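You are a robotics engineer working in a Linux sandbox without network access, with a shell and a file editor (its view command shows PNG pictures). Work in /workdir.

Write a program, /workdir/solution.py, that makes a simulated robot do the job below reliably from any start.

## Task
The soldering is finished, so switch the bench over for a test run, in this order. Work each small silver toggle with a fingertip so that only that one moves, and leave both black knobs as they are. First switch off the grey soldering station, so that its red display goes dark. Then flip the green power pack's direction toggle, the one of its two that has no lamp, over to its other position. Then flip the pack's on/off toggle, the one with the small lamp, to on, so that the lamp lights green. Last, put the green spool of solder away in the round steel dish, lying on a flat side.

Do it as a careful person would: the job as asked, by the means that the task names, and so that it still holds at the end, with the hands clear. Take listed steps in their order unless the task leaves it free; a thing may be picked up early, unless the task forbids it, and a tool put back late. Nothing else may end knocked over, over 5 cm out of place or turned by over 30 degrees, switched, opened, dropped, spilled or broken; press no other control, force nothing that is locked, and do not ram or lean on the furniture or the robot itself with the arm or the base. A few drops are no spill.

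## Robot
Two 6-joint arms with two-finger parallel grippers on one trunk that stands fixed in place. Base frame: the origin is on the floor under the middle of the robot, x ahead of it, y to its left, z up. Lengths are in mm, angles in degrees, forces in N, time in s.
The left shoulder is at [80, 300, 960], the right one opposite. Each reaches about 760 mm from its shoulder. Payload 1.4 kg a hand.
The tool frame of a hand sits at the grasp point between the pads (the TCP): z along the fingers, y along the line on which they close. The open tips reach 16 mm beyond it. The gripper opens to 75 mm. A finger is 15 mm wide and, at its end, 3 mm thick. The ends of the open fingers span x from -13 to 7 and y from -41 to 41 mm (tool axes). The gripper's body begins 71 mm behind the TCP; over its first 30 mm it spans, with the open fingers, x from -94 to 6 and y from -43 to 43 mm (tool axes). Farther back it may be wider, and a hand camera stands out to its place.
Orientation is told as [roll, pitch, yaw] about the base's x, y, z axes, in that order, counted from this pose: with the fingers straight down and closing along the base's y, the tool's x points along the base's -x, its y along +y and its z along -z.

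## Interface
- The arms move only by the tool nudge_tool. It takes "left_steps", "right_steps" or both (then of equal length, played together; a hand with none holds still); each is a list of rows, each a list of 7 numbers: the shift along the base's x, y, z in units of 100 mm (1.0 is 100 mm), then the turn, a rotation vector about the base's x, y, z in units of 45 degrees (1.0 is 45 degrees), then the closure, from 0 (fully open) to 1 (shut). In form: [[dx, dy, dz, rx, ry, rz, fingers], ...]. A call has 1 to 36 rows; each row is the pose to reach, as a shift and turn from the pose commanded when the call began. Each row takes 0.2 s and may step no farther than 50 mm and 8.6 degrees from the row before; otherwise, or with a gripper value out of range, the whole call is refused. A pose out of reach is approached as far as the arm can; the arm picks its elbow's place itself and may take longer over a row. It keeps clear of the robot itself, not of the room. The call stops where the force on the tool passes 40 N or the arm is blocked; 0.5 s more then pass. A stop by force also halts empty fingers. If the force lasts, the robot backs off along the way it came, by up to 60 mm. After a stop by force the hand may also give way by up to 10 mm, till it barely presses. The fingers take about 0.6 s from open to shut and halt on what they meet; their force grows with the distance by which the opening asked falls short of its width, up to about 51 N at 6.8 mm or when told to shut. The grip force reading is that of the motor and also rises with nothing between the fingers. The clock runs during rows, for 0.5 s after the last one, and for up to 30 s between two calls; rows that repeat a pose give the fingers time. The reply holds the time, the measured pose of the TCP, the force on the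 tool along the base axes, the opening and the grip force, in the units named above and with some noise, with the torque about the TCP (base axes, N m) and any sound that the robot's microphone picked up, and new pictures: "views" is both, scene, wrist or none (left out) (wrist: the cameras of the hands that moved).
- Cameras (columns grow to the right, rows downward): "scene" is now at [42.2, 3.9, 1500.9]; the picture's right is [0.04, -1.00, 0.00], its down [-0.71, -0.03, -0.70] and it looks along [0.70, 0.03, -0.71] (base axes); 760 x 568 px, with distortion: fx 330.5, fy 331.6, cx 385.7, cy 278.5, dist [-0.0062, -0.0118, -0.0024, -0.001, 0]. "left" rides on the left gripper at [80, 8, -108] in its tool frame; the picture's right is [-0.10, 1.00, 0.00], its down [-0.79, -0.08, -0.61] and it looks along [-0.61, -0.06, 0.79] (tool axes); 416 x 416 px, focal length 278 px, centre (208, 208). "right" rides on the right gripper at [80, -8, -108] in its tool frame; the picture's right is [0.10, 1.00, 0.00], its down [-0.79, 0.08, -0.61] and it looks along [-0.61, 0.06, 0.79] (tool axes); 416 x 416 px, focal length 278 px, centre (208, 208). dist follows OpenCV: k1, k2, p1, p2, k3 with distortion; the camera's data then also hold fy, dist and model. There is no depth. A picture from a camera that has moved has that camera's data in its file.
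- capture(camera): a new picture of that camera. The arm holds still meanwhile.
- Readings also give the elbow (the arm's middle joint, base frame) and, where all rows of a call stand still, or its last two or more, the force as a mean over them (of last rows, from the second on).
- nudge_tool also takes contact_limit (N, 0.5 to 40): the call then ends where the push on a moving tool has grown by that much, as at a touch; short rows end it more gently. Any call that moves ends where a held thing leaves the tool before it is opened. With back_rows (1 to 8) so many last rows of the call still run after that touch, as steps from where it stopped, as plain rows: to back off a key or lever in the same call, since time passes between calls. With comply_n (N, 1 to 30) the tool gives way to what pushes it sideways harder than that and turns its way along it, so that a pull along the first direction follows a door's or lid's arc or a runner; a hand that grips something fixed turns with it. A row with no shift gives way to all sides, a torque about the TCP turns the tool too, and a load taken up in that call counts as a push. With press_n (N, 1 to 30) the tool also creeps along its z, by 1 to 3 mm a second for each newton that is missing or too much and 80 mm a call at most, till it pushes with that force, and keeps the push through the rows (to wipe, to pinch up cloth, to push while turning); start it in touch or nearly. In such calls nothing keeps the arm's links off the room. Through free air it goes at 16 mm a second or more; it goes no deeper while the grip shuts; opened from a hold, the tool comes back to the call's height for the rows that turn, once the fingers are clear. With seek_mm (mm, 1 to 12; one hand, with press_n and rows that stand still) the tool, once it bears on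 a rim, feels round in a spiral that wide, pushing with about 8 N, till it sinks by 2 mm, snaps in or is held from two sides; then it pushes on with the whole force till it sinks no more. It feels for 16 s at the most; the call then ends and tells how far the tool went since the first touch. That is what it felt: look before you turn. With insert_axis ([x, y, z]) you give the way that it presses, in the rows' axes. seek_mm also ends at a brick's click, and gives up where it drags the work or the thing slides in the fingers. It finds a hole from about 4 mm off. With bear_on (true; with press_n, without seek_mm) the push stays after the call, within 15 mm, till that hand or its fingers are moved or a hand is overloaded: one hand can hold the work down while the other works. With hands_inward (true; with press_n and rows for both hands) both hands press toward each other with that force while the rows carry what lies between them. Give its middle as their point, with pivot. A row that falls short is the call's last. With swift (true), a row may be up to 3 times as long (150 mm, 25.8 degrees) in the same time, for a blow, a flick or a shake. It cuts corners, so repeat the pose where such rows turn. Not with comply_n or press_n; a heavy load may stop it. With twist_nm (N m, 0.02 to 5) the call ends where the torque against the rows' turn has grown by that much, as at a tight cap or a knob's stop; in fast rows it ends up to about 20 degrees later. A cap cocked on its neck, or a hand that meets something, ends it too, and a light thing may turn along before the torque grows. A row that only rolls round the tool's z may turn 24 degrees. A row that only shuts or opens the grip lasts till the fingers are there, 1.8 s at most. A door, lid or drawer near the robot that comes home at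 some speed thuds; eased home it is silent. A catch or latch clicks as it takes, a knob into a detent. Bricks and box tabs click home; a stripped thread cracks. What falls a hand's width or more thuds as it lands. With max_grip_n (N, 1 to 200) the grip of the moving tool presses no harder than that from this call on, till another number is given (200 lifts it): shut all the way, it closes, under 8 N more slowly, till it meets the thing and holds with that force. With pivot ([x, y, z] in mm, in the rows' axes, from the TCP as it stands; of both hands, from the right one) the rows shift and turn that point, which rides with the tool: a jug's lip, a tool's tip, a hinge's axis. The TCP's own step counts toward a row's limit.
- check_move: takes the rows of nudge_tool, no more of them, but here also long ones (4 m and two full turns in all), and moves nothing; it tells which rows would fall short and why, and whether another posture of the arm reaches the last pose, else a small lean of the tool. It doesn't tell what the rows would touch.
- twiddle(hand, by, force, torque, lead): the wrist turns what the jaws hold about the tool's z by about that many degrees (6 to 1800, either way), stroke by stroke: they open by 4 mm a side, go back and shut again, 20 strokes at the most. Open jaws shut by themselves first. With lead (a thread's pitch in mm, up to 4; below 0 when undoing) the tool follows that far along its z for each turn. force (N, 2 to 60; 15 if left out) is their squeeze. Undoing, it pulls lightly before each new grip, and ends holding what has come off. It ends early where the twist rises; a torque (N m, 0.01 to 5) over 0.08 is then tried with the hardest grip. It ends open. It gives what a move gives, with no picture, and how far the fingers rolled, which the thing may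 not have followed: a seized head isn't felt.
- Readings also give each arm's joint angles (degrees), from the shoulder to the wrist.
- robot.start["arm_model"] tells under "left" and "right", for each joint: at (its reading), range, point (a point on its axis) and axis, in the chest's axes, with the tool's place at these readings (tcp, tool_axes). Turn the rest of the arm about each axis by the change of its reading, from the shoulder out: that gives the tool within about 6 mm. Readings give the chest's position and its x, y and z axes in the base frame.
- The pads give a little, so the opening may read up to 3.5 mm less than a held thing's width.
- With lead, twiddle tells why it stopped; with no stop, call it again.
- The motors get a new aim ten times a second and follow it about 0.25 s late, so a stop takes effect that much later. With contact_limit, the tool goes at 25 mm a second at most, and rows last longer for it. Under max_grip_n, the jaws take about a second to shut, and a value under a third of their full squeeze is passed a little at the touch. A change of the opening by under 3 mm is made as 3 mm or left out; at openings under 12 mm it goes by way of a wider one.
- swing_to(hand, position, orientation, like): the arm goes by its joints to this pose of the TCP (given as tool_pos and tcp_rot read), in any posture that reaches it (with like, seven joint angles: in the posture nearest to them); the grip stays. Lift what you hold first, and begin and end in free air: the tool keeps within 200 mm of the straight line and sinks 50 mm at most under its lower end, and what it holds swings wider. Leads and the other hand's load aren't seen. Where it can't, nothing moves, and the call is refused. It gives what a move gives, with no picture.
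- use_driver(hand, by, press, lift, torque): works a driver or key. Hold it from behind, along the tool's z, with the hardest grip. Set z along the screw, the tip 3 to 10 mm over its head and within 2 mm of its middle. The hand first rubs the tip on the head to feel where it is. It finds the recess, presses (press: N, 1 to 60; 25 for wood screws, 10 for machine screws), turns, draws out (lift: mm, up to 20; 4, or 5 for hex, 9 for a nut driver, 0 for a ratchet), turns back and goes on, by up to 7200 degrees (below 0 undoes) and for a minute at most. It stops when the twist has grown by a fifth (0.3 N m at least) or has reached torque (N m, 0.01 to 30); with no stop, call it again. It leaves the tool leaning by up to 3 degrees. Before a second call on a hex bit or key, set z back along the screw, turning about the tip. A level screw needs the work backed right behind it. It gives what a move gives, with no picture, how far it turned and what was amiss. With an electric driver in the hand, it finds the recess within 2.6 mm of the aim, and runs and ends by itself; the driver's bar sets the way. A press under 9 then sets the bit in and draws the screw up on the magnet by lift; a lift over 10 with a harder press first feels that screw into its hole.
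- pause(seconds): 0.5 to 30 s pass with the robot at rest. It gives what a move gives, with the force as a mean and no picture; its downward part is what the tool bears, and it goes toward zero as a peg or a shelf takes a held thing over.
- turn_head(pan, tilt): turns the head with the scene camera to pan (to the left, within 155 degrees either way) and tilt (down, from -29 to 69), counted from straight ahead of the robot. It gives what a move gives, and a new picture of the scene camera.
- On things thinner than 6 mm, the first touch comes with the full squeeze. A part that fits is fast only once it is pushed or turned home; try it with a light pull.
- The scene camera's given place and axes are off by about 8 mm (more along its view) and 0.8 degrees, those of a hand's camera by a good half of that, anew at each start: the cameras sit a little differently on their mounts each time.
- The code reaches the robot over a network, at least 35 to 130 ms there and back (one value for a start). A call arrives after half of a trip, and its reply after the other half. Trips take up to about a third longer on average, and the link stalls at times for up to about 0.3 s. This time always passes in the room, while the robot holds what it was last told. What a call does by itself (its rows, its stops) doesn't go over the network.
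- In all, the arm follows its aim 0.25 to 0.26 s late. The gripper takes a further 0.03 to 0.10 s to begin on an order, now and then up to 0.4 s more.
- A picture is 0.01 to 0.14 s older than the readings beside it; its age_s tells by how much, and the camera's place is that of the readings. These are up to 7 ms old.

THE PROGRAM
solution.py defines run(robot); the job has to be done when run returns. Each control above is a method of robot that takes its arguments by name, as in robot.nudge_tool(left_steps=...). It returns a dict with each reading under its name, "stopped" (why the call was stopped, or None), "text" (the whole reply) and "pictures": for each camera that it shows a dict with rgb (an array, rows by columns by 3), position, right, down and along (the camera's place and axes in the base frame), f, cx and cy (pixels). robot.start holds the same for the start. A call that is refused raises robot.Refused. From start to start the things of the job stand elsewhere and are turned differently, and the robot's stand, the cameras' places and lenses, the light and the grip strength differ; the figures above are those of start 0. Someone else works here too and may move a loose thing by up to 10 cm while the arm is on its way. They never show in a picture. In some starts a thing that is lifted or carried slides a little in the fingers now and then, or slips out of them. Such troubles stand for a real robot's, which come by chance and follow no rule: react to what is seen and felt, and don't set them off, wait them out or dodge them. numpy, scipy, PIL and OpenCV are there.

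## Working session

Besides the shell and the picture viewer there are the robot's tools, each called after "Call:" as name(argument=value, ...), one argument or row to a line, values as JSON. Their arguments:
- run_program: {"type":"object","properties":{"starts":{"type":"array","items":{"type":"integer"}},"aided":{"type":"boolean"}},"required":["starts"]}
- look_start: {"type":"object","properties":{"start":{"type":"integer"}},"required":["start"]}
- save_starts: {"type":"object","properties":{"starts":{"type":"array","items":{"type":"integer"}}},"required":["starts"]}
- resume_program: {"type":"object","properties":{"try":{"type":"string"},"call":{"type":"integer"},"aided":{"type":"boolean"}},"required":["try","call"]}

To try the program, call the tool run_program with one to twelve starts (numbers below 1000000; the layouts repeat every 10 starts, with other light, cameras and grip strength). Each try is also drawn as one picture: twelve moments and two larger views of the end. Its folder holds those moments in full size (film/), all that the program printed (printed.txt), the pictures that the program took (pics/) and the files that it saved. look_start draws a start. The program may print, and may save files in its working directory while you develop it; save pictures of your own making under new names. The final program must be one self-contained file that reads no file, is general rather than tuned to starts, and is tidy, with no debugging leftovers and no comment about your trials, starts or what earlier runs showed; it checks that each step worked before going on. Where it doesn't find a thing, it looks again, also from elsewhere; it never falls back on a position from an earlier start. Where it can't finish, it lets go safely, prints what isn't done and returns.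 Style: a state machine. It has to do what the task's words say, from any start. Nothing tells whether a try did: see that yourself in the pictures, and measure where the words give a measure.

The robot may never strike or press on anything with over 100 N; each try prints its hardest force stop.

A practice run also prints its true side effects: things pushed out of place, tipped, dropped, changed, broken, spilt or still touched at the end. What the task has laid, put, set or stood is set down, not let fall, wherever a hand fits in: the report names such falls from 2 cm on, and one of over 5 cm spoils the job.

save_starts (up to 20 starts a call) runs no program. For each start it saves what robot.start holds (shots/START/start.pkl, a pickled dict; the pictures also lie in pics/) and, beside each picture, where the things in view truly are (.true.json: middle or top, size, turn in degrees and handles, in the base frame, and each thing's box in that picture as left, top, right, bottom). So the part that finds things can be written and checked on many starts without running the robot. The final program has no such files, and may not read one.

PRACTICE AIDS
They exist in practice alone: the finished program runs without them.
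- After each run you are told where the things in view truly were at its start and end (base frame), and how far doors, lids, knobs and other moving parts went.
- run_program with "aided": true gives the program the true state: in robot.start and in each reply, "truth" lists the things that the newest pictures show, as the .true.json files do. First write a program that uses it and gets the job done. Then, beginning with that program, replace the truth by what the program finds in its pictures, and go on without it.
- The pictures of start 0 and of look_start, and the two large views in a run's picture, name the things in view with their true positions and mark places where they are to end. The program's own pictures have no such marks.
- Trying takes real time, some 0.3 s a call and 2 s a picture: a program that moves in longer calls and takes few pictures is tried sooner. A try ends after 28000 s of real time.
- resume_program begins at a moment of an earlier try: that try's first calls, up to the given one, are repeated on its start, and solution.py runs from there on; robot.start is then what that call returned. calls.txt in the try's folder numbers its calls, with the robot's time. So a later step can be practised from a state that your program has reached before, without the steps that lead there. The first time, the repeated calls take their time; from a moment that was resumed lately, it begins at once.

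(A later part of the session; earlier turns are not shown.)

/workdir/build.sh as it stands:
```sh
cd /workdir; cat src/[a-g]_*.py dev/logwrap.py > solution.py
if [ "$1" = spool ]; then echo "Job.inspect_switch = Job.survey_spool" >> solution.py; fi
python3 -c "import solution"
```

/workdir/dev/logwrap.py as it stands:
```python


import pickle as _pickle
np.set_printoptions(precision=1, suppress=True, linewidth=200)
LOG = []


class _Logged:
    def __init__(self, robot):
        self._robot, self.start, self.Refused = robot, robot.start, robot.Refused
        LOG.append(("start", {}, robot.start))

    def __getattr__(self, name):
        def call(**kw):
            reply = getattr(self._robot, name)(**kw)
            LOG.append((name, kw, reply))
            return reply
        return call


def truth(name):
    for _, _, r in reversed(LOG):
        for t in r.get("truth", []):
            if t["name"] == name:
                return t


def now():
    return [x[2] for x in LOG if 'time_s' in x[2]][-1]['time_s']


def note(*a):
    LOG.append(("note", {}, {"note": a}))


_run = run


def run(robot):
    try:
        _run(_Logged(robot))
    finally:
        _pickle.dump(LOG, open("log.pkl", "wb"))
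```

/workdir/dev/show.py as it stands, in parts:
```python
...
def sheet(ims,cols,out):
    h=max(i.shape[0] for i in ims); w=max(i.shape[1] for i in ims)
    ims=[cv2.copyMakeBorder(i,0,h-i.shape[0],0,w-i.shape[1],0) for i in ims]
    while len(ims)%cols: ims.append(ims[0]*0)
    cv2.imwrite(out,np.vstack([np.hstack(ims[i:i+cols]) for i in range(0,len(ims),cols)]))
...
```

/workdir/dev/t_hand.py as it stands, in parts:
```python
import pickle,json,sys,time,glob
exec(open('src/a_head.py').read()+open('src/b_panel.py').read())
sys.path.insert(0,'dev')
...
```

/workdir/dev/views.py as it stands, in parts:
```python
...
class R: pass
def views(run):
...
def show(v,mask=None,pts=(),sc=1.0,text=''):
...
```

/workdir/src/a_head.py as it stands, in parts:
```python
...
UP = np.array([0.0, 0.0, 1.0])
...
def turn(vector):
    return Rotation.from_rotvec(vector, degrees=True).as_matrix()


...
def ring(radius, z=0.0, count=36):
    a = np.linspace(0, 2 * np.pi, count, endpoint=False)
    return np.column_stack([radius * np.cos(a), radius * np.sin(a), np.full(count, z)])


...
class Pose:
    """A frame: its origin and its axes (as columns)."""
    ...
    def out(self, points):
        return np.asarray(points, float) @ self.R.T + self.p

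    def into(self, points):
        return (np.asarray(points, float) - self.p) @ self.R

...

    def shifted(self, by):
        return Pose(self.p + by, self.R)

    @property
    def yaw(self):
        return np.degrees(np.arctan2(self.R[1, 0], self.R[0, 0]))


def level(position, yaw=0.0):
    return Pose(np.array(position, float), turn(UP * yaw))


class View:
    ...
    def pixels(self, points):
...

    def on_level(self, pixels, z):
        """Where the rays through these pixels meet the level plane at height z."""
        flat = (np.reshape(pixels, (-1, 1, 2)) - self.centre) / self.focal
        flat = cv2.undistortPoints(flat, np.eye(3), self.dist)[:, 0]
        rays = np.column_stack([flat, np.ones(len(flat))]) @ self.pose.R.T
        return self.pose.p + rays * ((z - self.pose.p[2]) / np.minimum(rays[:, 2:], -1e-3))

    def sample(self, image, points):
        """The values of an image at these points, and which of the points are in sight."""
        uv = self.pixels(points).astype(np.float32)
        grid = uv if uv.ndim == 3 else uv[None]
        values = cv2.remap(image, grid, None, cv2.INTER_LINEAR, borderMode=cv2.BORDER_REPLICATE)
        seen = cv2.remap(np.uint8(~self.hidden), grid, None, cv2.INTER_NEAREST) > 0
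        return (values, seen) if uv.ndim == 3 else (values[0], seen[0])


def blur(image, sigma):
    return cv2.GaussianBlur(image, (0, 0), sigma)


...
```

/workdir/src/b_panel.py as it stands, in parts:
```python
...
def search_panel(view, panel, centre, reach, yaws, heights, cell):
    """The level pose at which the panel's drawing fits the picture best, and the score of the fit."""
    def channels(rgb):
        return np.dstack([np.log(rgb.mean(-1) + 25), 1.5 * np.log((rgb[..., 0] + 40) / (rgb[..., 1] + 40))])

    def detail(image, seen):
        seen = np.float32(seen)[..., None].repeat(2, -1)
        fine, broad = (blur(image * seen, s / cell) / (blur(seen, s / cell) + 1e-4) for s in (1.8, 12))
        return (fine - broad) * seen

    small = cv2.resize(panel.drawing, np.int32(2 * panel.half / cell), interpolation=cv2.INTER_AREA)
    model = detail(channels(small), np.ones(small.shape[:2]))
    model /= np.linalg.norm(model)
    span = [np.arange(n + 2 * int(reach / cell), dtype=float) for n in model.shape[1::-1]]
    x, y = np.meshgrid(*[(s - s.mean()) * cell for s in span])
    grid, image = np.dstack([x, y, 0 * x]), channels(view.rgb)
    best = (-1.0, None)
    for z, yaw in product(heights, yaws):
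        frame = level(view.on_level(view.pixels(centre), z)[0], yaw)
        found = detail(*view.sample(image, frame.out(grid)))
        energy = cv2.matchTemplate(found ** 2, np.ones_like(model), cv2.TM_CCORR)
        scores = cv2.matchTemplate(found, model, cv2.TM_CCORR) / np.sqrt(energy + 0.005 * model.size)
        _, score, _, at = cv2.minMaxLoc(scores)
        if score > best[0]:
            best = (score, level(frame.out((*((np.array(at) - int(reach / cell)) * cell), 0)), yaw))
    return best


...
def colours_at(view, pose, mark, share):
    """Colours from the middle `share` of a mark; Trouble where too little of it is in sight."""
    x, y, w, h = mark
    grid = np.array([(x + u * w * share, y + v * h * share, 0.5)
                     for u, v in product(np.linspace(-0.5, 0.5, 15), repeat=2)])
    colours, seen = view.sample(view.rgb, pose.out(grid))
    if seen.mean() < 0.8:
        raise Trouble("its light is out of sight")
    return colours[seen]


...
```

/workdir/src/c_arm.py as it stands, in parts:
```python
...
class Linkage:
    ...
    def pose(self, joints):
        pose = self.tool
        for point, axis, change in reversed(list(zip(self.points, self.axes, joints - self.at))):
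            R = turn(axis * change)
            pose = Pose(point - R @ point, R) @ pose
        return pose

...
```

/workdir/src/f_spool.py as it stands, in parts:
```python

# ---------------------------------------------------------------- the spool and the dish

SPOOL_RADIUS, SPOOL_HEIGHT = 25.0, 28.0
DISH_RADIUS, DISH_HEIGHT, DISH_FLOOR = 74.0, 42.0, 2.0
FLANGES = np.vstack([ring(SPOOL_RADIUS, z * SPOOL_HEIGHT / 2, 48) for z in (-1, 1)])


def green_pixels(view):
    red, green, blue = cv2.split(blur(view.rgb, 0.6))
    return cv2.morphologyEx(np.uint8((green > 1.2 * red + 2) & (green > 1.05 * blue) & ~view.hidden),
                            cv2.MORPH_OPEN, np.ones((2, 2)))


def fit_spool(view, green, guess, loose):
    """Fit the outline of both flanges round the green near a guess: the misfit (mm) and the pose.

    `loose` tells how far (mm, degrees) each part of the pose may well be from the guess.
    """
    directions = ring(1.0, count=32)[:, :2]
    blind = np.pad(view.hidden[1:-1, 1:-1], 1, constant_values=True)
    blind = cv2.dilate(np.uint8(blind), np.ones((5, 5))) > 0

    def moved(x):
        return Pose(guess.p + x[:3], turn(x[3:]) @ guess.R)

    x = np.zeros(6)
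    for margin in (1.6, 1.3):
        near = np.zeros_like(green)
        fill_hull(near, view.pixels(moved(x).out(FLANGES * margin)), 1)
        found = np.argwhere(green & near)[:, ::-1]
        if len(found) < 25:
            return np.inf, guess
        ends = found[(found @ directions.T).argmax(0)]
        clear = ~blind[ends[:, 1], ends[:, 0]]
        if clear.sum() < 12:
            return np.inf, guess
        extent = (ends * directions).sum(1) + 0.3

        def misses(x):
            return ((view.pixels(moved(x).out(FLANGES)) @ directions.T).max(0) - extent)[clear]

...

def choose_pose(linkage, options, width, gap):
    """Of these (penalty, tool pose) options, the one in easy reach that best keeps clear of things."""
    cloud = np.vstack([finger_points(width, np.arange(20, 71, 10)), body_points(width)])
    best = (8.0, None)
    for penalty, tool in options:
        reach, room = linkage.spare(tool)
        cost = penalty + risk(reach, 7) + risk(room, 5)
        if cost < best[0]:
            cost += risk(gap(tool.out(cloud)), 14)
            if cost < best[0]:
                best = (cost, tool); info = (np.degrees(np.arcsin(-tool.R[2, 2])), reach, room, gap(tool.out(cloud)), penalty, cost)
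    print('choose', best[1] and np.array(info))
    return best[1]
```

View /workdir/dev/v.png

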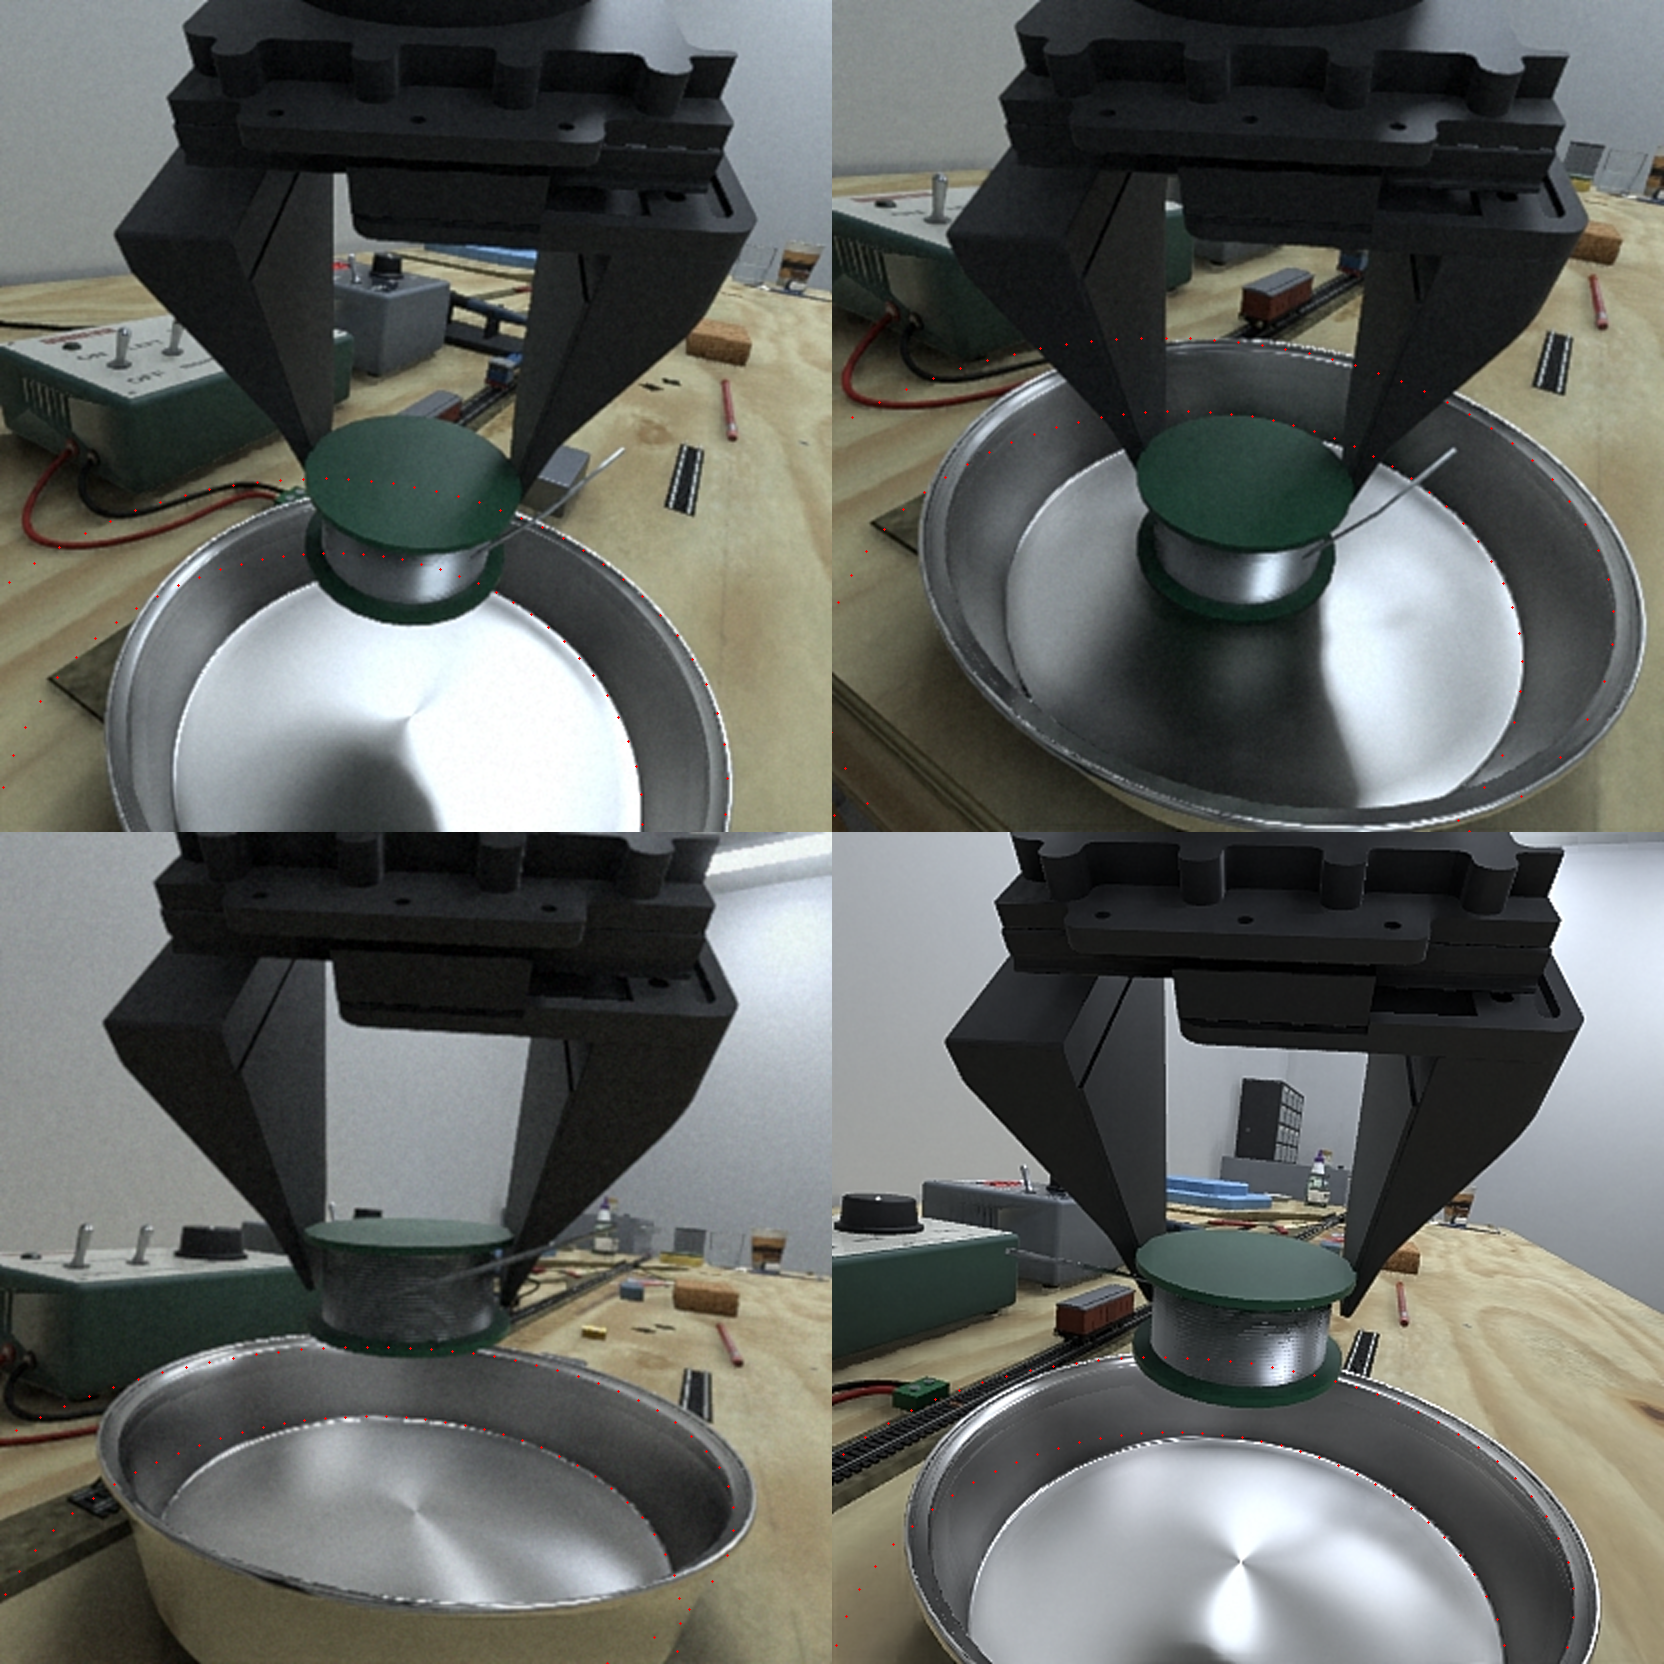

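```bash
cd /workdir && python3 - <<'E'
s=open('src/a_head.py').read()
s=s.replace('''    def on_level(self, pixels, z):
        """Where the rays through these pixels meet the level plane at height z."""
        flat = (np.reshape(pixels, (-1, 1, 2)) - self.centre) / self.focal
        flat = cv2.undistortPoints(flat, np.eye(3), self.dist)[:, 0]
        rays = np.column_stack([flat, np.ones(len(flat))]) @ self.pose.R.T
        return self.pose.p + rays * ((z - self.pose.p[2]) / np.minimum(rays[:, 2:], -1e-3))

    def sample(self, image, points):
        """The values of an image at these points, and which of the points are in sight."""
        uv = self.pixels(points).astype(np.float32)
        grid = uv if uv.ndim == 3 else uv[None]
        values = cv2.remap(image, grid, None, cv2.INTER_LINEAR, borderMode=cv2.BORDER_REPLICATE)
        seen = cv2.remap(np.uint8(~self.hidden), grid, None, cv2.INTER_NEAREST) > 0
        return (values, seen) if uv.ndim == 3 else (values[0], seen[0])
''','''    def ray(self, pixel):
        """The line of sight through a pixel, per mm of depth."""
        flat = cv2.undistortPoints((np.reshape(pixel, (1, 1, 2)) - self.centre) / self.focal, np.eye(3), self.dist)
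        return self.pose.R @ (*flat[0, 0], 1)

    def on_level(self, pixel, z):
        """Where the line of sight through a pixel meets the level plane at height z."""
        ray = self.ray(pixel)
        return self.pose.p + ray * (z - self.pose.p[2]) / min(ray[2], -1e-3)

    def read(self, image, pixels):
        """The values of an image at a grid of pixels, and which of these are in sight."""
        grid = np.float32(np.clip(pixels, -4000, 4000))
        return (cv2.remap(image, grid, None, cv2.INTER_LINEAR, borderMode=cv2.BORDER_REPLICATE),
                cv2.remap(np.uint8(~self.hidden), grid, None, cv2.INTER_NEAREST) > 0)

    def sample(self, image, points):
        return self.read(image, self.pixels(points))
''')
s=s.replace('''    def shifted(self, by):
        return Pose(self.p + by, self.R)
''','''    def shifted(self, by):
        return Pose(self.p + by, self.R)

    def nudged(self, by):
        """Shifted by the first three numbers and turned by the last three."""
        return Pose(self.p + by[:3], turn(by[3:]) @ self.R)
''')
open('src/a_head.py','w').write(s)
s=open('src/b_panel.py').read()
s=s.replace("view.on_level(view.pixels(centre), z)[0]","view.on_level(view.pixels(centre), z)")
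s=s.replace('''    def moved(x):
        return Pose(guess.p + x[:3], turn(x[3:]) @ guess.R)

''','').replace('moved(x)','guess.nudged(x)')
s=s.replace('''    grid = np.array([(x + u * w * share, y + v * h * share, 0.5)
                     for u, v in product(np.linspace(-0.5, 0.5, 15), repeat=2)])
''','''    steps = np.linspace(-0.5, 0.5, 15) * share
    grid = [[(x + u * w, y + v * h, 0.5) for u in steps] for v in steps]
''')
open('src/b_panel.py','w').write(s)
s=open('src/f_spool.py').read()
tail=s[s.index('def choose_pose'):]
open('src/f_spool.py','w').write('''

# ---------------------------------------------------------------- the spool and the dish

SPOOL_RADIUS, SPOOL_HEIGHT = 25.0, 28.0
DISH_RADIUS, DISH_HEIGHT, DISH_FLOOR = 74.0, 42.0, 14.0
RING = 64
FLANGE = np.vstack([ring(SPOOL_RADIUS, z, RING) for z in (0, -2)])
DISH_RIM = ring(DISH_RADIUS, 0, RING)


def greenness(view):
    red, green, blue = cv2.split(blur(view.rgb, 0.7) + 25)
    return np.log(green / np.maximum(red, 0.9 * blue))


def steeliness(view):
    red, green, blue = cv2.split(blur(view.rgb, 0.7) + 10)
    return np.clip(np.log(2 * blue / (red + green)), -0.45, 0.1)


def fit_outline(view, signal, model, guess, loose):
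    """Fit a round thing's outline to where `signal` drops: the share of it found, and its pose.

    `loose` tells how far (mm, degrees) each part of the pose may well be from the guess.
    """
    x = np.zeros(6)
    for share in (0.35, 0.2, 0.1, 0.05):
        outline = view.pixels(guess.nudged(x).out(model))
        rim = outline[:RING]
        normals = (np.roll(rim, 1, 0) - np.roll(rim, -1, 0))[:, ::-1] * (1, -1)
        normals *= np.sign(np.sum(normals * (rim - rim.mean(0)))) / (np.linalg.norm(normals, axis=1)[:, None] + 1e-6)
        ends = outline[(outline @ normals.T).argmax(0)]
        span = np.clip(share * np.ptp(rim, axis=0).max() / 2, 3, 40)
        steps = np.arange(-span - 2, span + 2, 0.5)
        profile, seen = view.read(signal, ends[:, None] + steps[:, None] * normals[:, None])
        drops = (profile[:, :-6] - profile[:, 6:]) * (seen[:, :-6] & seen[:, 6:])
        in_sight = seen[:, len(steps) // 2]
        found = in_sight & (drops.max(1) > 0.07)
        if found.sum() < RING / 3:
            return 0.0, guess
        extent = (ends * normals).sum(1) + steps[3:-3][(drops * (1 - 0.4 * (steps[3:-3] / span) ** 2)).argmax(1)]

        def misses(x):
            return ((view.pixels(guess.nudged(x).out(model)) @ normals.T).max(0) - extent)[found]

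        x = least_squares(lambda x: np.r_[misses(x), span / 2 * x / loose], x, loss="cauchy", f_scale=span / 4).x
    return np.sum(np.abs(misses(x)) < span / 2) / max(in_sight.sum(), RING / 2), guess.nudged(x)


def green_patches(view, signal):
    """The middle pixel and the greatest width of each green patch, the largest first."""
    mask = cv2.morphologyEx(np.uint8((signal > 0.11) & ~view.hidden), cv2.MORPH_OPEN, np.ones((2, 2)))
    contours, _ = cv2.findContours(mask, cv2.RETR_EXTERNAL, cv2.CHAIN_APPROX_SIMPLE)
    patches = []
    for contour in sorted(contours, key=cv2.contourArea, reverse=True)[:12]:
        depth = cv2.distanceTransform(cv2.drawContours(0 * mask, [contour], 0, 1, -1), cv2.DIST_L2, 5)
        if depth.max() > 2.5:
            core = np.argwhere(depth > 0.8 * depth.max())
            patches.append((core.mean(0)[::-1], max(cv2.minAreaRect(contour)[1]) + 1))
    return patches


def green_spots(view, bench):
    """Places on the bench with a green patch of about the spool's size, the likeliest first."""
    spots = []
    for middle, width in green_patches(view, greenness(view)):
        place = view.on_level(middle, bench + SPOOL_HEIGHT)
        size = width * view.pose.into(place)[2] / view.focal[0] / (2 * SPOOL_RADIUS)
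        if 0.6 < size < 1.6:
            spots.append((abs(np.log(size)), place))
    return [place for _, place in sorted(spots, key=lambda spot: spot[0])]


def track_spool(view, guess):
    """The spool's pose where it is close to a known one, else None. Its origin is the middle of a face."""
    score, face = fit_outline(view, greenness(view), FLANGE, guess, np.array([15, 15, 15, 12, 12, 12]))
    print('track spool', score, face.p - guess.p, face.R[:, 2] * 57.3)
    return face if score > 0.6 else None


def find_spool(view, near, within):
    """The pose of the spool's visible face, lying flat or standing on its rims; or None."""
    signal, best = greenness(view), (0.6, None)
    for middle, width in green_patches(view, signal):
        ray = view.ray(middle)
        facing = np.degrees(np.arctan2(-ray[1], -ray[0]))
        upright = [turn(UP * (facing + yaw)) @ turn((0, 90, 0)) for yaw in range(-75, 76, 30)]
        for axes, scale in product([np.eye(3), *upright], (1.0, 1.25, 0.8)):
            place = view.pose.p + ray * view.focal[0] * 2 * SPOOL_RADIUS / width * scale
            if np.linalg.norm((place - near)[:2]) > within or abs(place[2] - near[2]) > 70 or best[0] > 0.8:
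                continue
            score, face = fit_outline(view, signal, FLANGE, Pose(place, axes), np.array([60, 60, 60, 8, 8, 30]))
            greens, _ = view.sample(signal, face.out([FLANGE * 0.6]))
            if score > best[0] and np.median(greens) > 0.1 and abs(face.p[2] - near[2]) < 55:
                best = (score, face)
    print('find spool', best[0], best[1] and (best[1].p, best[1].R[:, 2] * 57.3))
    return best[1]


def search_dish(view, near, within, cell):
    """The middle of the dish's rim, a disc of plain steel amid yellow wood; or None."""
    rim = int((DISH_RADIUS + 12) / cell)
    radius = cell * np.hypot(*np.mgrid[-rim:rim + 1, -rim:rim + 1])
    bands = [np.float32((radius >= DISH_RADIUS + low) & (radius < DISH_RADIUS + high))
             for low, high in ((1, 11), (-11, -1), (-DISH_RADIUS, -11))]
    steps = rim + int(within / cell)
    y, x = np.mgrid[-steps:steps + 1, -steps:steps + 1] * cell
    grid = near + np.dstack([x, y, 0 * x])
    found, seen = view.sample(steeliness(view), grid)
    shares = [cv2.matchTemplate(np.float32(seen), band / band.sum(), cv2.TM_CCORR) for band in bands]
    wood, wall, floor = (cv2.matchTemplate(found * seen, band / band.sum(), cv2.TM_CCORR) / (share + 0.02)
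                         for band, share in zip(bands, shares))
    _, score, _, (i, j) = cv2.minMaxLoc(((wall + floor) / 2 - wood) * np.minimum(2 * np.minimum(*shares[:2]), 1))
    print('dish', score, grid[j + rim, i + rim])
    return grid[j + rim, i + rim] if score > 0.08 else None


def find_dish(view, near, within):
    """The middle of the dish's rim in a close view, or None."""
    signal, best = steeliness(view), (0.45, None)
    for up in (0, -12, 12):
        guess = search_dish(view, near + UP * up, within, 3)
        if guess is not None:
            score, rim = fit_outline(view, signal, DISH_RIM, level(guess), np.array([40, 40, 25, 5, 5, 1]))
            print('   rim', score, rim.p, rim.R[:, 2] * 57.3)
            if score > best[0]:
                best = (score, rim.p); find_dish.rim = rim
    return best[1]


'''+tail)
E
sh build.sh spool; cat > dev/t_fit.py <<'E'
from views import *
import time
ims=[]
for run,idx,near in (('013_start3',(4,5),(540,-200,878)),('013_start5',(4,5,7,9,13,14),(570,-200,878)),('013_start0',(4,7,8,14),(600,-200,885)),('013_start2',(5,6,9,17,24,25),(650,-300,870)),('012_start2',(6,8),(750,-400,870))):
    V=views('runs/'+run)
    for i in idx:
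        t=time.time(); print(run,i); f=find_spool(V[i],np.array(near),200); print(round(time.time()-t,2))
        ims.append(show(V[i],None,[f.out(FLANGE[:64:2]),f.out(FLANGE[:64:2]-(0,0,28))] if f else [],text=f'{run} {i}'))
sheet(ims,5,'dev/v.png')
E
python3 dev/t_fit.py
```

```text
013_start3 4
find spool 1.0 (array([ 531.1, -196.3,  859.1]), array([ 4. , -0.7, 57.2]))
0.03
013_start3 5
find spool 1.0 (array([ 551.9, -244.3,  859.9]), array([ 5. , -1.4, 57.1]))
0.04
013_start5 4
find spool 0.984375 (array([ 601. , -306.1,  887.5]), array([-3.7, -2.6, 57.1]))
0.02
013_start5 5
find spool 0.953125 (array([ 601.1, -308.3,  879.2]), array([-57.1,   1.7,   4.3]))
0.39
013_start5 7
find spool 1.0 (array([ 602.3, -312.7,  878.4]), array([-2.9, -3.4, 57.1]))
0.03
013_start5 9
find spool 0.7090909090909091 (array([ 597.1, -305.5,  930.9]), array([-55.7,   5. ,  12.4]))
1.06
013_start5 13
find spool 0.8125 (array([520.3, -94.2, 885. ]), array([-50.1, -21.6, -17.4]))
0.14
013_start5 14
find spool 0.96875 (array([523.2, -90.4, 895.8]), array([-1.6, -4.7, 57.1]))
0.3
013_start0 4
find spool 0.859375 (array([ 650.5, -264.2,  897.1]), array([-27.7,  -1.5,  50.1]))
0.04
013_start0 7
find spool 1.0 (array([ 655.1, -185.8,  886.2]), array([-4.2, -1.4, 57.1]))
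0.04
013_start0 8
find spool 0.8448275862068966 (array([ 642.7, -194.5,  885.8]), array([-2.3, -2.1, 57.2]))
0.05
013_start0 14
find spool 1.0 (array([552.6, -88.2, 905.7]), array([-4.2, -2.1, 57.1]))
0.11
013_start2 5
find spool 1.0 (array([ 738.5, -397.9,  868.9]), array([ 0.6, -1.8, 57.3]))
0.02
013_start2 6
find spool 1.0 (array([ 746.8, -396.6,  867.4]), array([-38.8,  38.9, -16.2]))
0.44
013_start2 9
find spool 1.0 (array([ 721.1, -397.5,  867.8]), array([ 1.8, -2.6, 57.2]))
0.02
013_start2 17
find spool 1.0 (array([ 648. , -382.3,  868.8]), array([ 1.5, -2.1, 57.2]))
0.03
013_start2 24
find spool 0.9459459459459459 (array([ 547.7, -199.4,  881. ]), array([ 1.8, -2. , 57.2]))
0.03
013_start2 25
find spool 1.0 (array([ 546.4, -196.2,  883. ]), array([ 1.6, -2.3, 57.2]))
0.05
012_start2 6
find spool 1.0 (array([ 750.8, -398.7,  869. ]), array([ 1.1, -2.5, 57.2]))
0.03
012_start2 8
find spool 0.828125 (array([ 805.1, -414.2,  831.9]), array([ 7.6, -0.4, 56.8]))
0.04
```

View /workdir/dev/v.png

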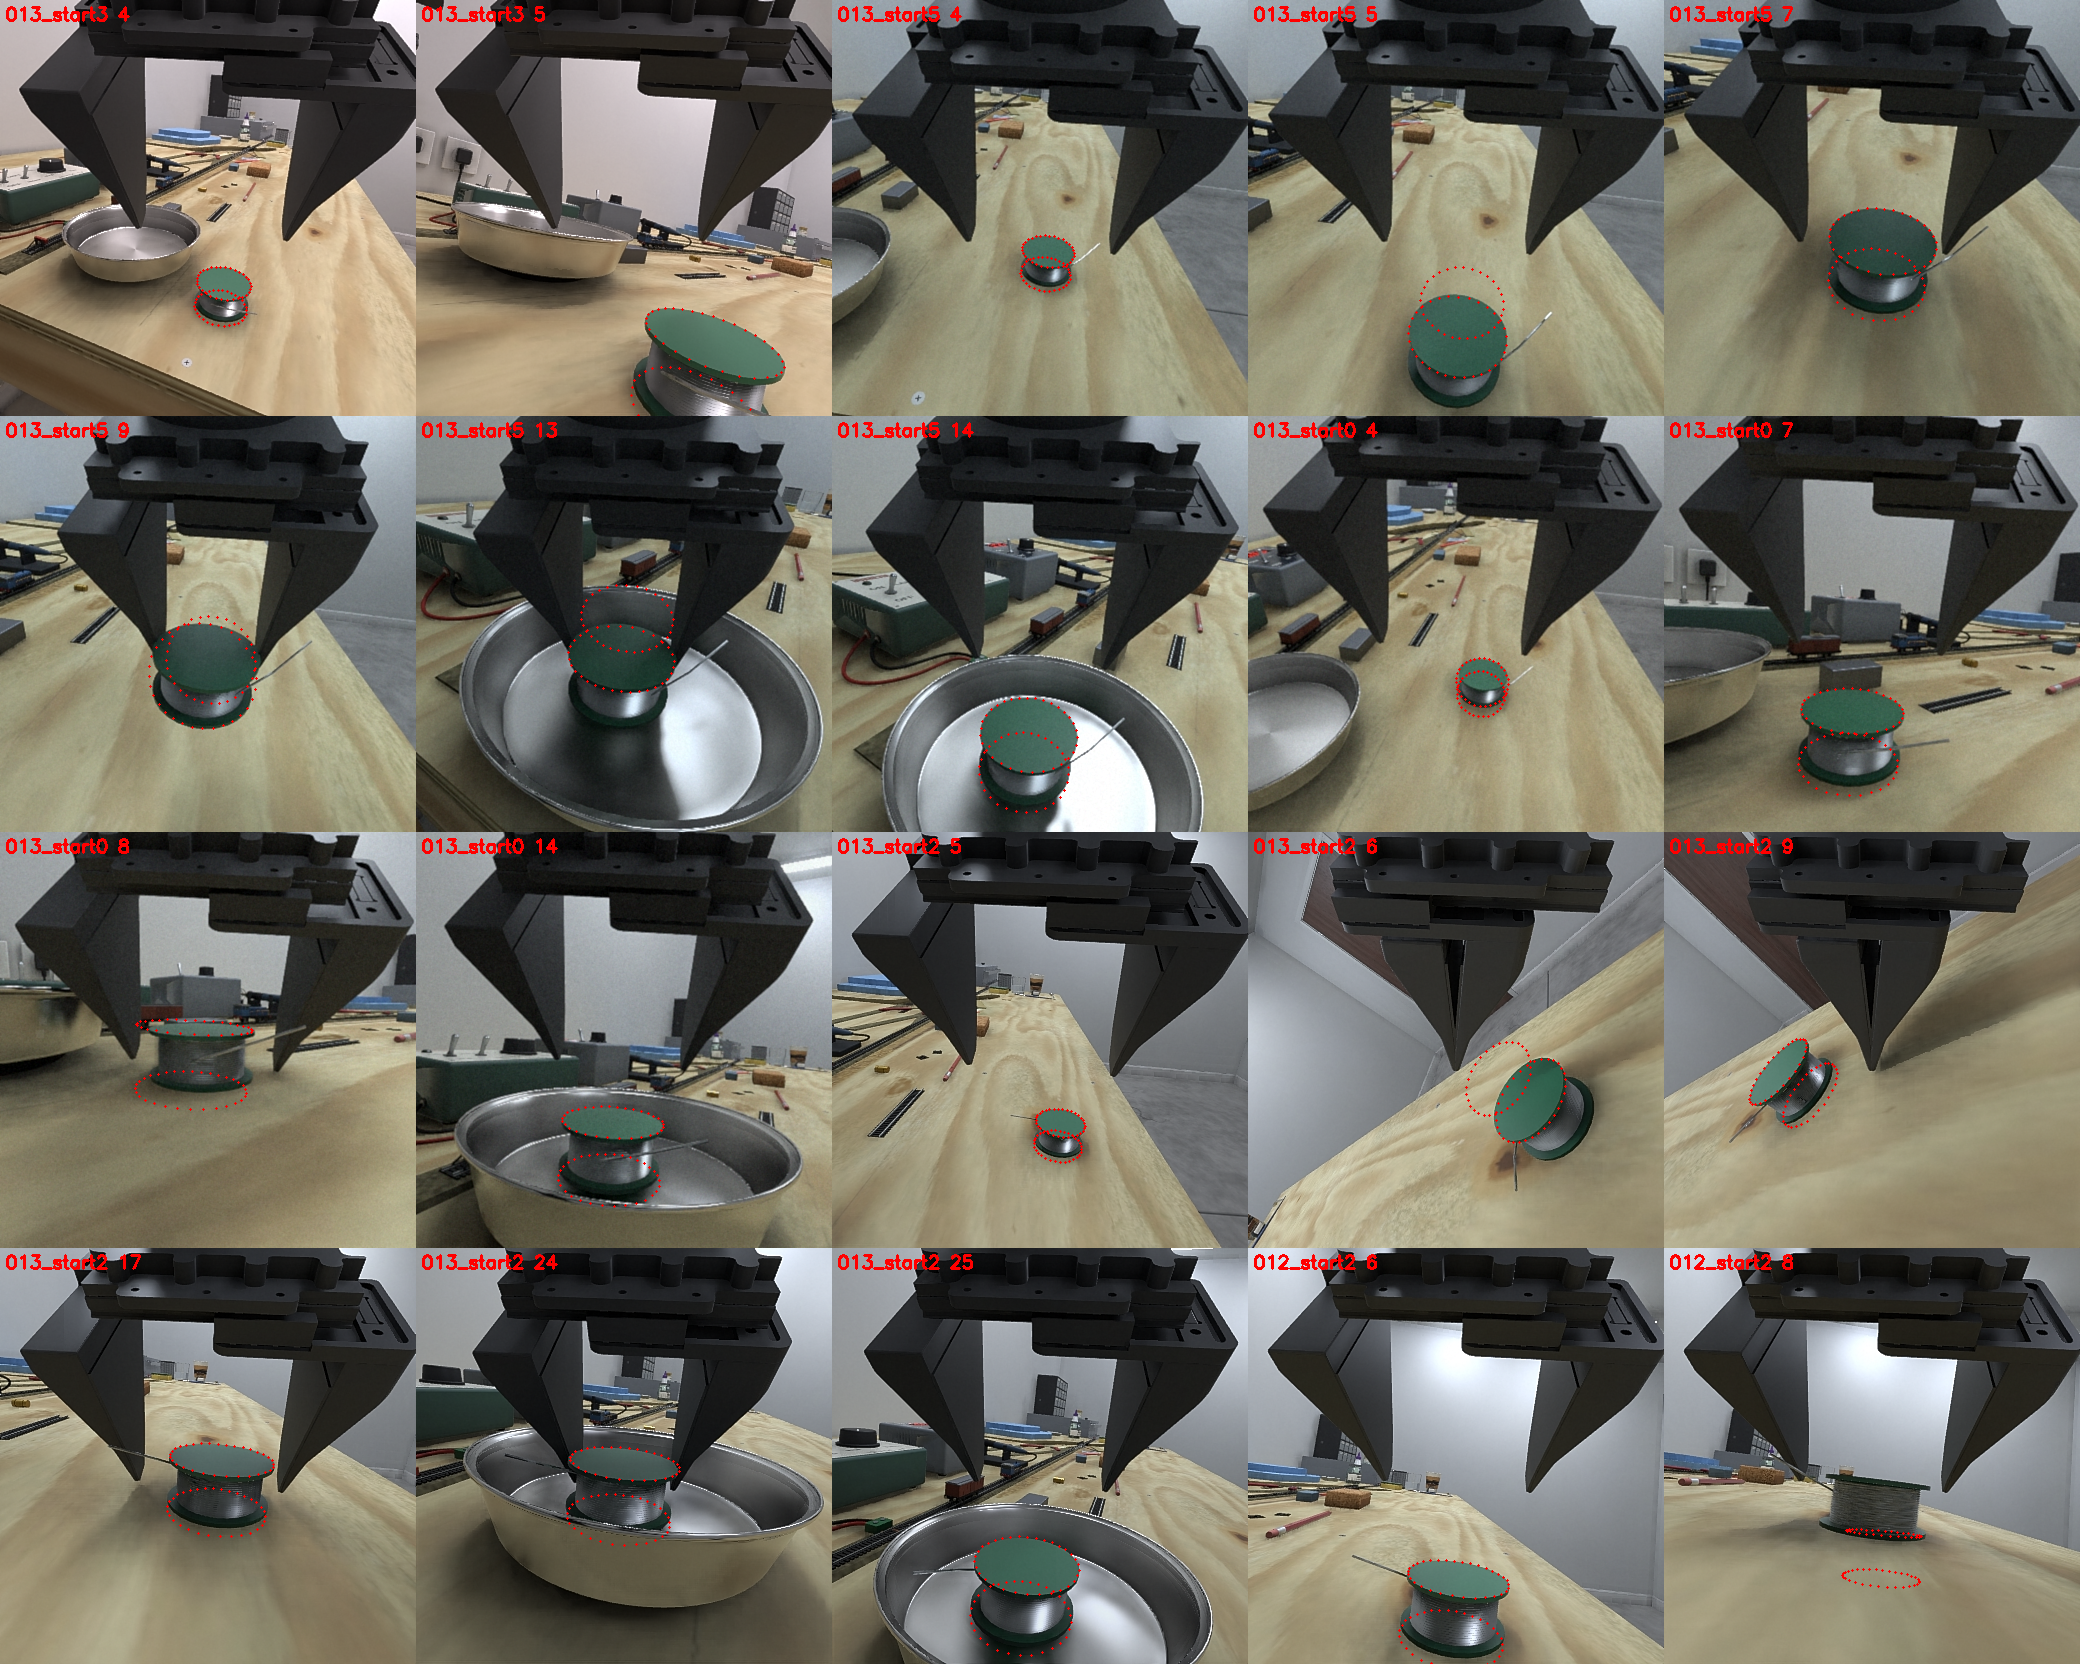

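```bash
cd /workdir && python3 - <<'E'
s=open('src/f_spool.py').read()
s=s.replace("SPOOL_RADIUS, SPOOL_HEIGHT = 25.0, 28.0","SPOOL_RADIUS, SPOOL_HEIGHT = 25.0, 25.0")
s=s.replace('''        x = least_squares(lambda x: np.r_[misses(x), span / 2 * x / loose], x, loss="cauchy", f_scale=span / 4).x
''','''        x = least_squares(lambda x: np.r_[softened(misses(x) / (span / 4)), (1 + 20 * share) * x / loose], x).x
''')
s=s.replace('''def fit_outline(''','''def softened(misses):
    """Misses beyond 1 count for less and less."""
    return np.sign(misses) * np.sqrt(np.log1p(misses ** 2))


def fit_outline(''')
i=s.index('def green_patches');j=s.index('def green_spots')
s=s[:i]+'''def green_patches(view, signal):
    """The middle pixel and the length of each solid green patch, the stoutest first."""
    mask = cv2.medianBlur(np.uint8((signal > 0.11) & ~view.hidden), 3)
    depth, patches = cv2.distanceTransform(mask, cv2.DIST_L2, 5), []
    while depth.max() > 2.5 and len(patches) < 12:
        stoutest = np.unravel_index(depth.argmax(), depth.shape)
        margin = 0.5 * depth[stoutest]
        _, parts = cv2.connectedComponents(np.uint8(depth > margin))
        core = parts == parts[stoutest]
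        middle, size, _ = cv2.minAreaRect(np.float32(np.argwhere(core)[:, ::-1]))
        patches.append((np.array(middle), max(size) + 2.5 * margin))
        depth[cv2.distanceTransform(np.uint8(~core), cv2.DIST_L2, 5) < 2 * margin] = 0
    return patches


'''+s[j:]
i=s.index('def find_spool');j=s.index('def search_dish')
s=s[:i]+'''def green_share(view, signal, face):
    """How much of the visible flange is green, and how much of the other where that should peep out."""
    near, far = face.out(FLANGE[:RING] * 0.6), face.out(ring(SPOOL_RADIUS - 1.5, 1.5 - SPOOL_HEIGHT, RING))
    peeping = np.argsort(np.linalg.norm(view.pixels(far) - view.pixels(face.p), axis=1))[-RING // 3:]
    return [np.mean(view.sample(signal, points[None])[0] > 0.06) for points in (near, far[peeping])]


def find_spool(view, near, within):
    """The pose of the spool's visible face, lying flat or standing on its rims; or None."""
    signal, best = greenness(view), (0.0, None)
    for middle, width in green_patches(view, signal):
        ray = view.ray(middle)
        facing = np.degrees(np.arctan2(-ray[1], -ray[0]))
        upright = [turn(UP * (facing + yaw)) @ turn((0, 90, 0)) for yaw in range(-75, 76, 30)]
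        for axes, scale in product([np.eye(3), *upright], (1.0, 1.2, 0.83)):
            place = view.pose.p + ray * view.focal[0] * 2 * SPOOL_RADIUS / width * scale
            if np.linalg.norm((place - near)[:2]) > within or abs(place[2] - near[2]) > 70 or best[0] > 1.2:
                continue
            score, face = fit_outline(view, signal, FLANGE, Pose(place, axes), np.array([150, 150, 150, 5, 5, 40]))
            front, back = green_share(view, signal, face)
            if score > 0.7 and front > 0.7 and (is_flat(face) or back > 0.5) and abs(face.p[2] - near[2]) < 55:
                best = max(best, (score + back / 2, face), key=lambda fit: fit[0])
    print('find spool', best[0], best[1] and (best[1].p, best[1].R[:, 2] * 57.3))
    return best[1]


def is_flat(face):
    return face.R[2, 2] > np.cos(np.radians(13))


'''+s[j:]
open('src/f_spool.py','w').write(s)
E
sh build.sh spool; sed -i 's/(0,0,28)/(0,0,SPOOL_HEIGHT)/; s/sheet(ims,5/ims=[cv2.resize(i,(340,340),interpolation=cv2.INTER_AREA) for i in ims]; sheet(ims,5/' dev/t_fit.py; python3 dev/t_fit.py | paste - - -
```

```text
013_start3 4	find spool 1.4772727272727273 (array([ 531.6, -196.1,  858.7]), array([ 3.7, -0.6, 57.2]))	0.04
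013_start3 5	find spool 1.0681818181818181 (array([ 552.3, -244.2,  859.7]), array([ 4.9, -1.5, 57.1]))	1.07
013_start5 4	find spool 1.5 (array([ 601.1, -306. ,  887.5]), array([-3.5, -2.7, 57.1]))	0.04
013_start5 5	find spool 1.453125 (array([ 604.4, -308.6,  882.9]), array([-2.6, -2.8, 57.2]))	0.14
013_start5 7	find spool 1.5 (array([ 602.3, -312.7,  878.3]), array([-2.8, -3.5, 57.1]))	0.04
013_start5 9	find spool 0.0 None	1.54
013_start5 13	find spool 1.2173913043478262 (array([522.3, -94.1, 891.4]), array([-2.5, -4.1, 57.1]))	0.07
013_start5 14	find spool 1.453125 (array([523. , -90.5, 896. ]), array([-1.6, -4.3, 57.1]))	0.06
013_start0 4	find spool 1.3181818181818181 (array([ 668.6, -263.3,  893.9]), array([-4.5, -0.1, 57.1]))	0.04
013_start0 7	find spool 1.5 (array([ 655.3, -185.6,  886.1]), array([-4.1, -1.4, 57.1]))	0.04
013_start0 8	find spool 1.0482954545454546 (array([ 659.2, -170.7,  882.4]), array([-3.6, -1.9, 57.2]))	1.22
013_start0 14	find spool 1.5 (array([552.4, -88.4, 905.7]), array([-4.2, -2. , 57.1]))	0.19
013_start2 5	find spool 1.4545454545454546 (array([ 738.9, -398. ,  868.7]), array([ 0.6, -1.9, 57.3]))	0.03
013_start2 6	find spool 1.5 (array([ 749.3, -399.2,  871.4]), array([ 1.7, -2.5, 57.2]))	0.03
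013_start2 9	find spool 1.5 (array([ 721.4, -397.7,  867.7]), array([ 1.7, -2.4, 57.2]))	0.04
013_start2 17	find spool 1.5 (array([ 647.9, -382.3,  868.8]), array([ 1.5, -2. , 57.2]))	0.03
013_start2 24	find spool 1.1732186732186731 (array([ 548.2, -199.1,  880.8]), array([ 1.6, -2.1, 57.2]))	0.24
013_start2 25	find spool 1.5 (array([ 546.6, -196.2,  882.9]), array([ 1.6, -2.2, 57.2]))	0.05
012_start2 6	find spool 1.5 (array([ 750.7, -398.7,  869. ]), array([ 1. , -2.5, 57.2]))	0.03
012_start2 8	find spool 1.0653409090909092 (array([ 745.3, -392.2,  868. ]), array([ 0.2, -2.3, 57.3]))	0.88
```

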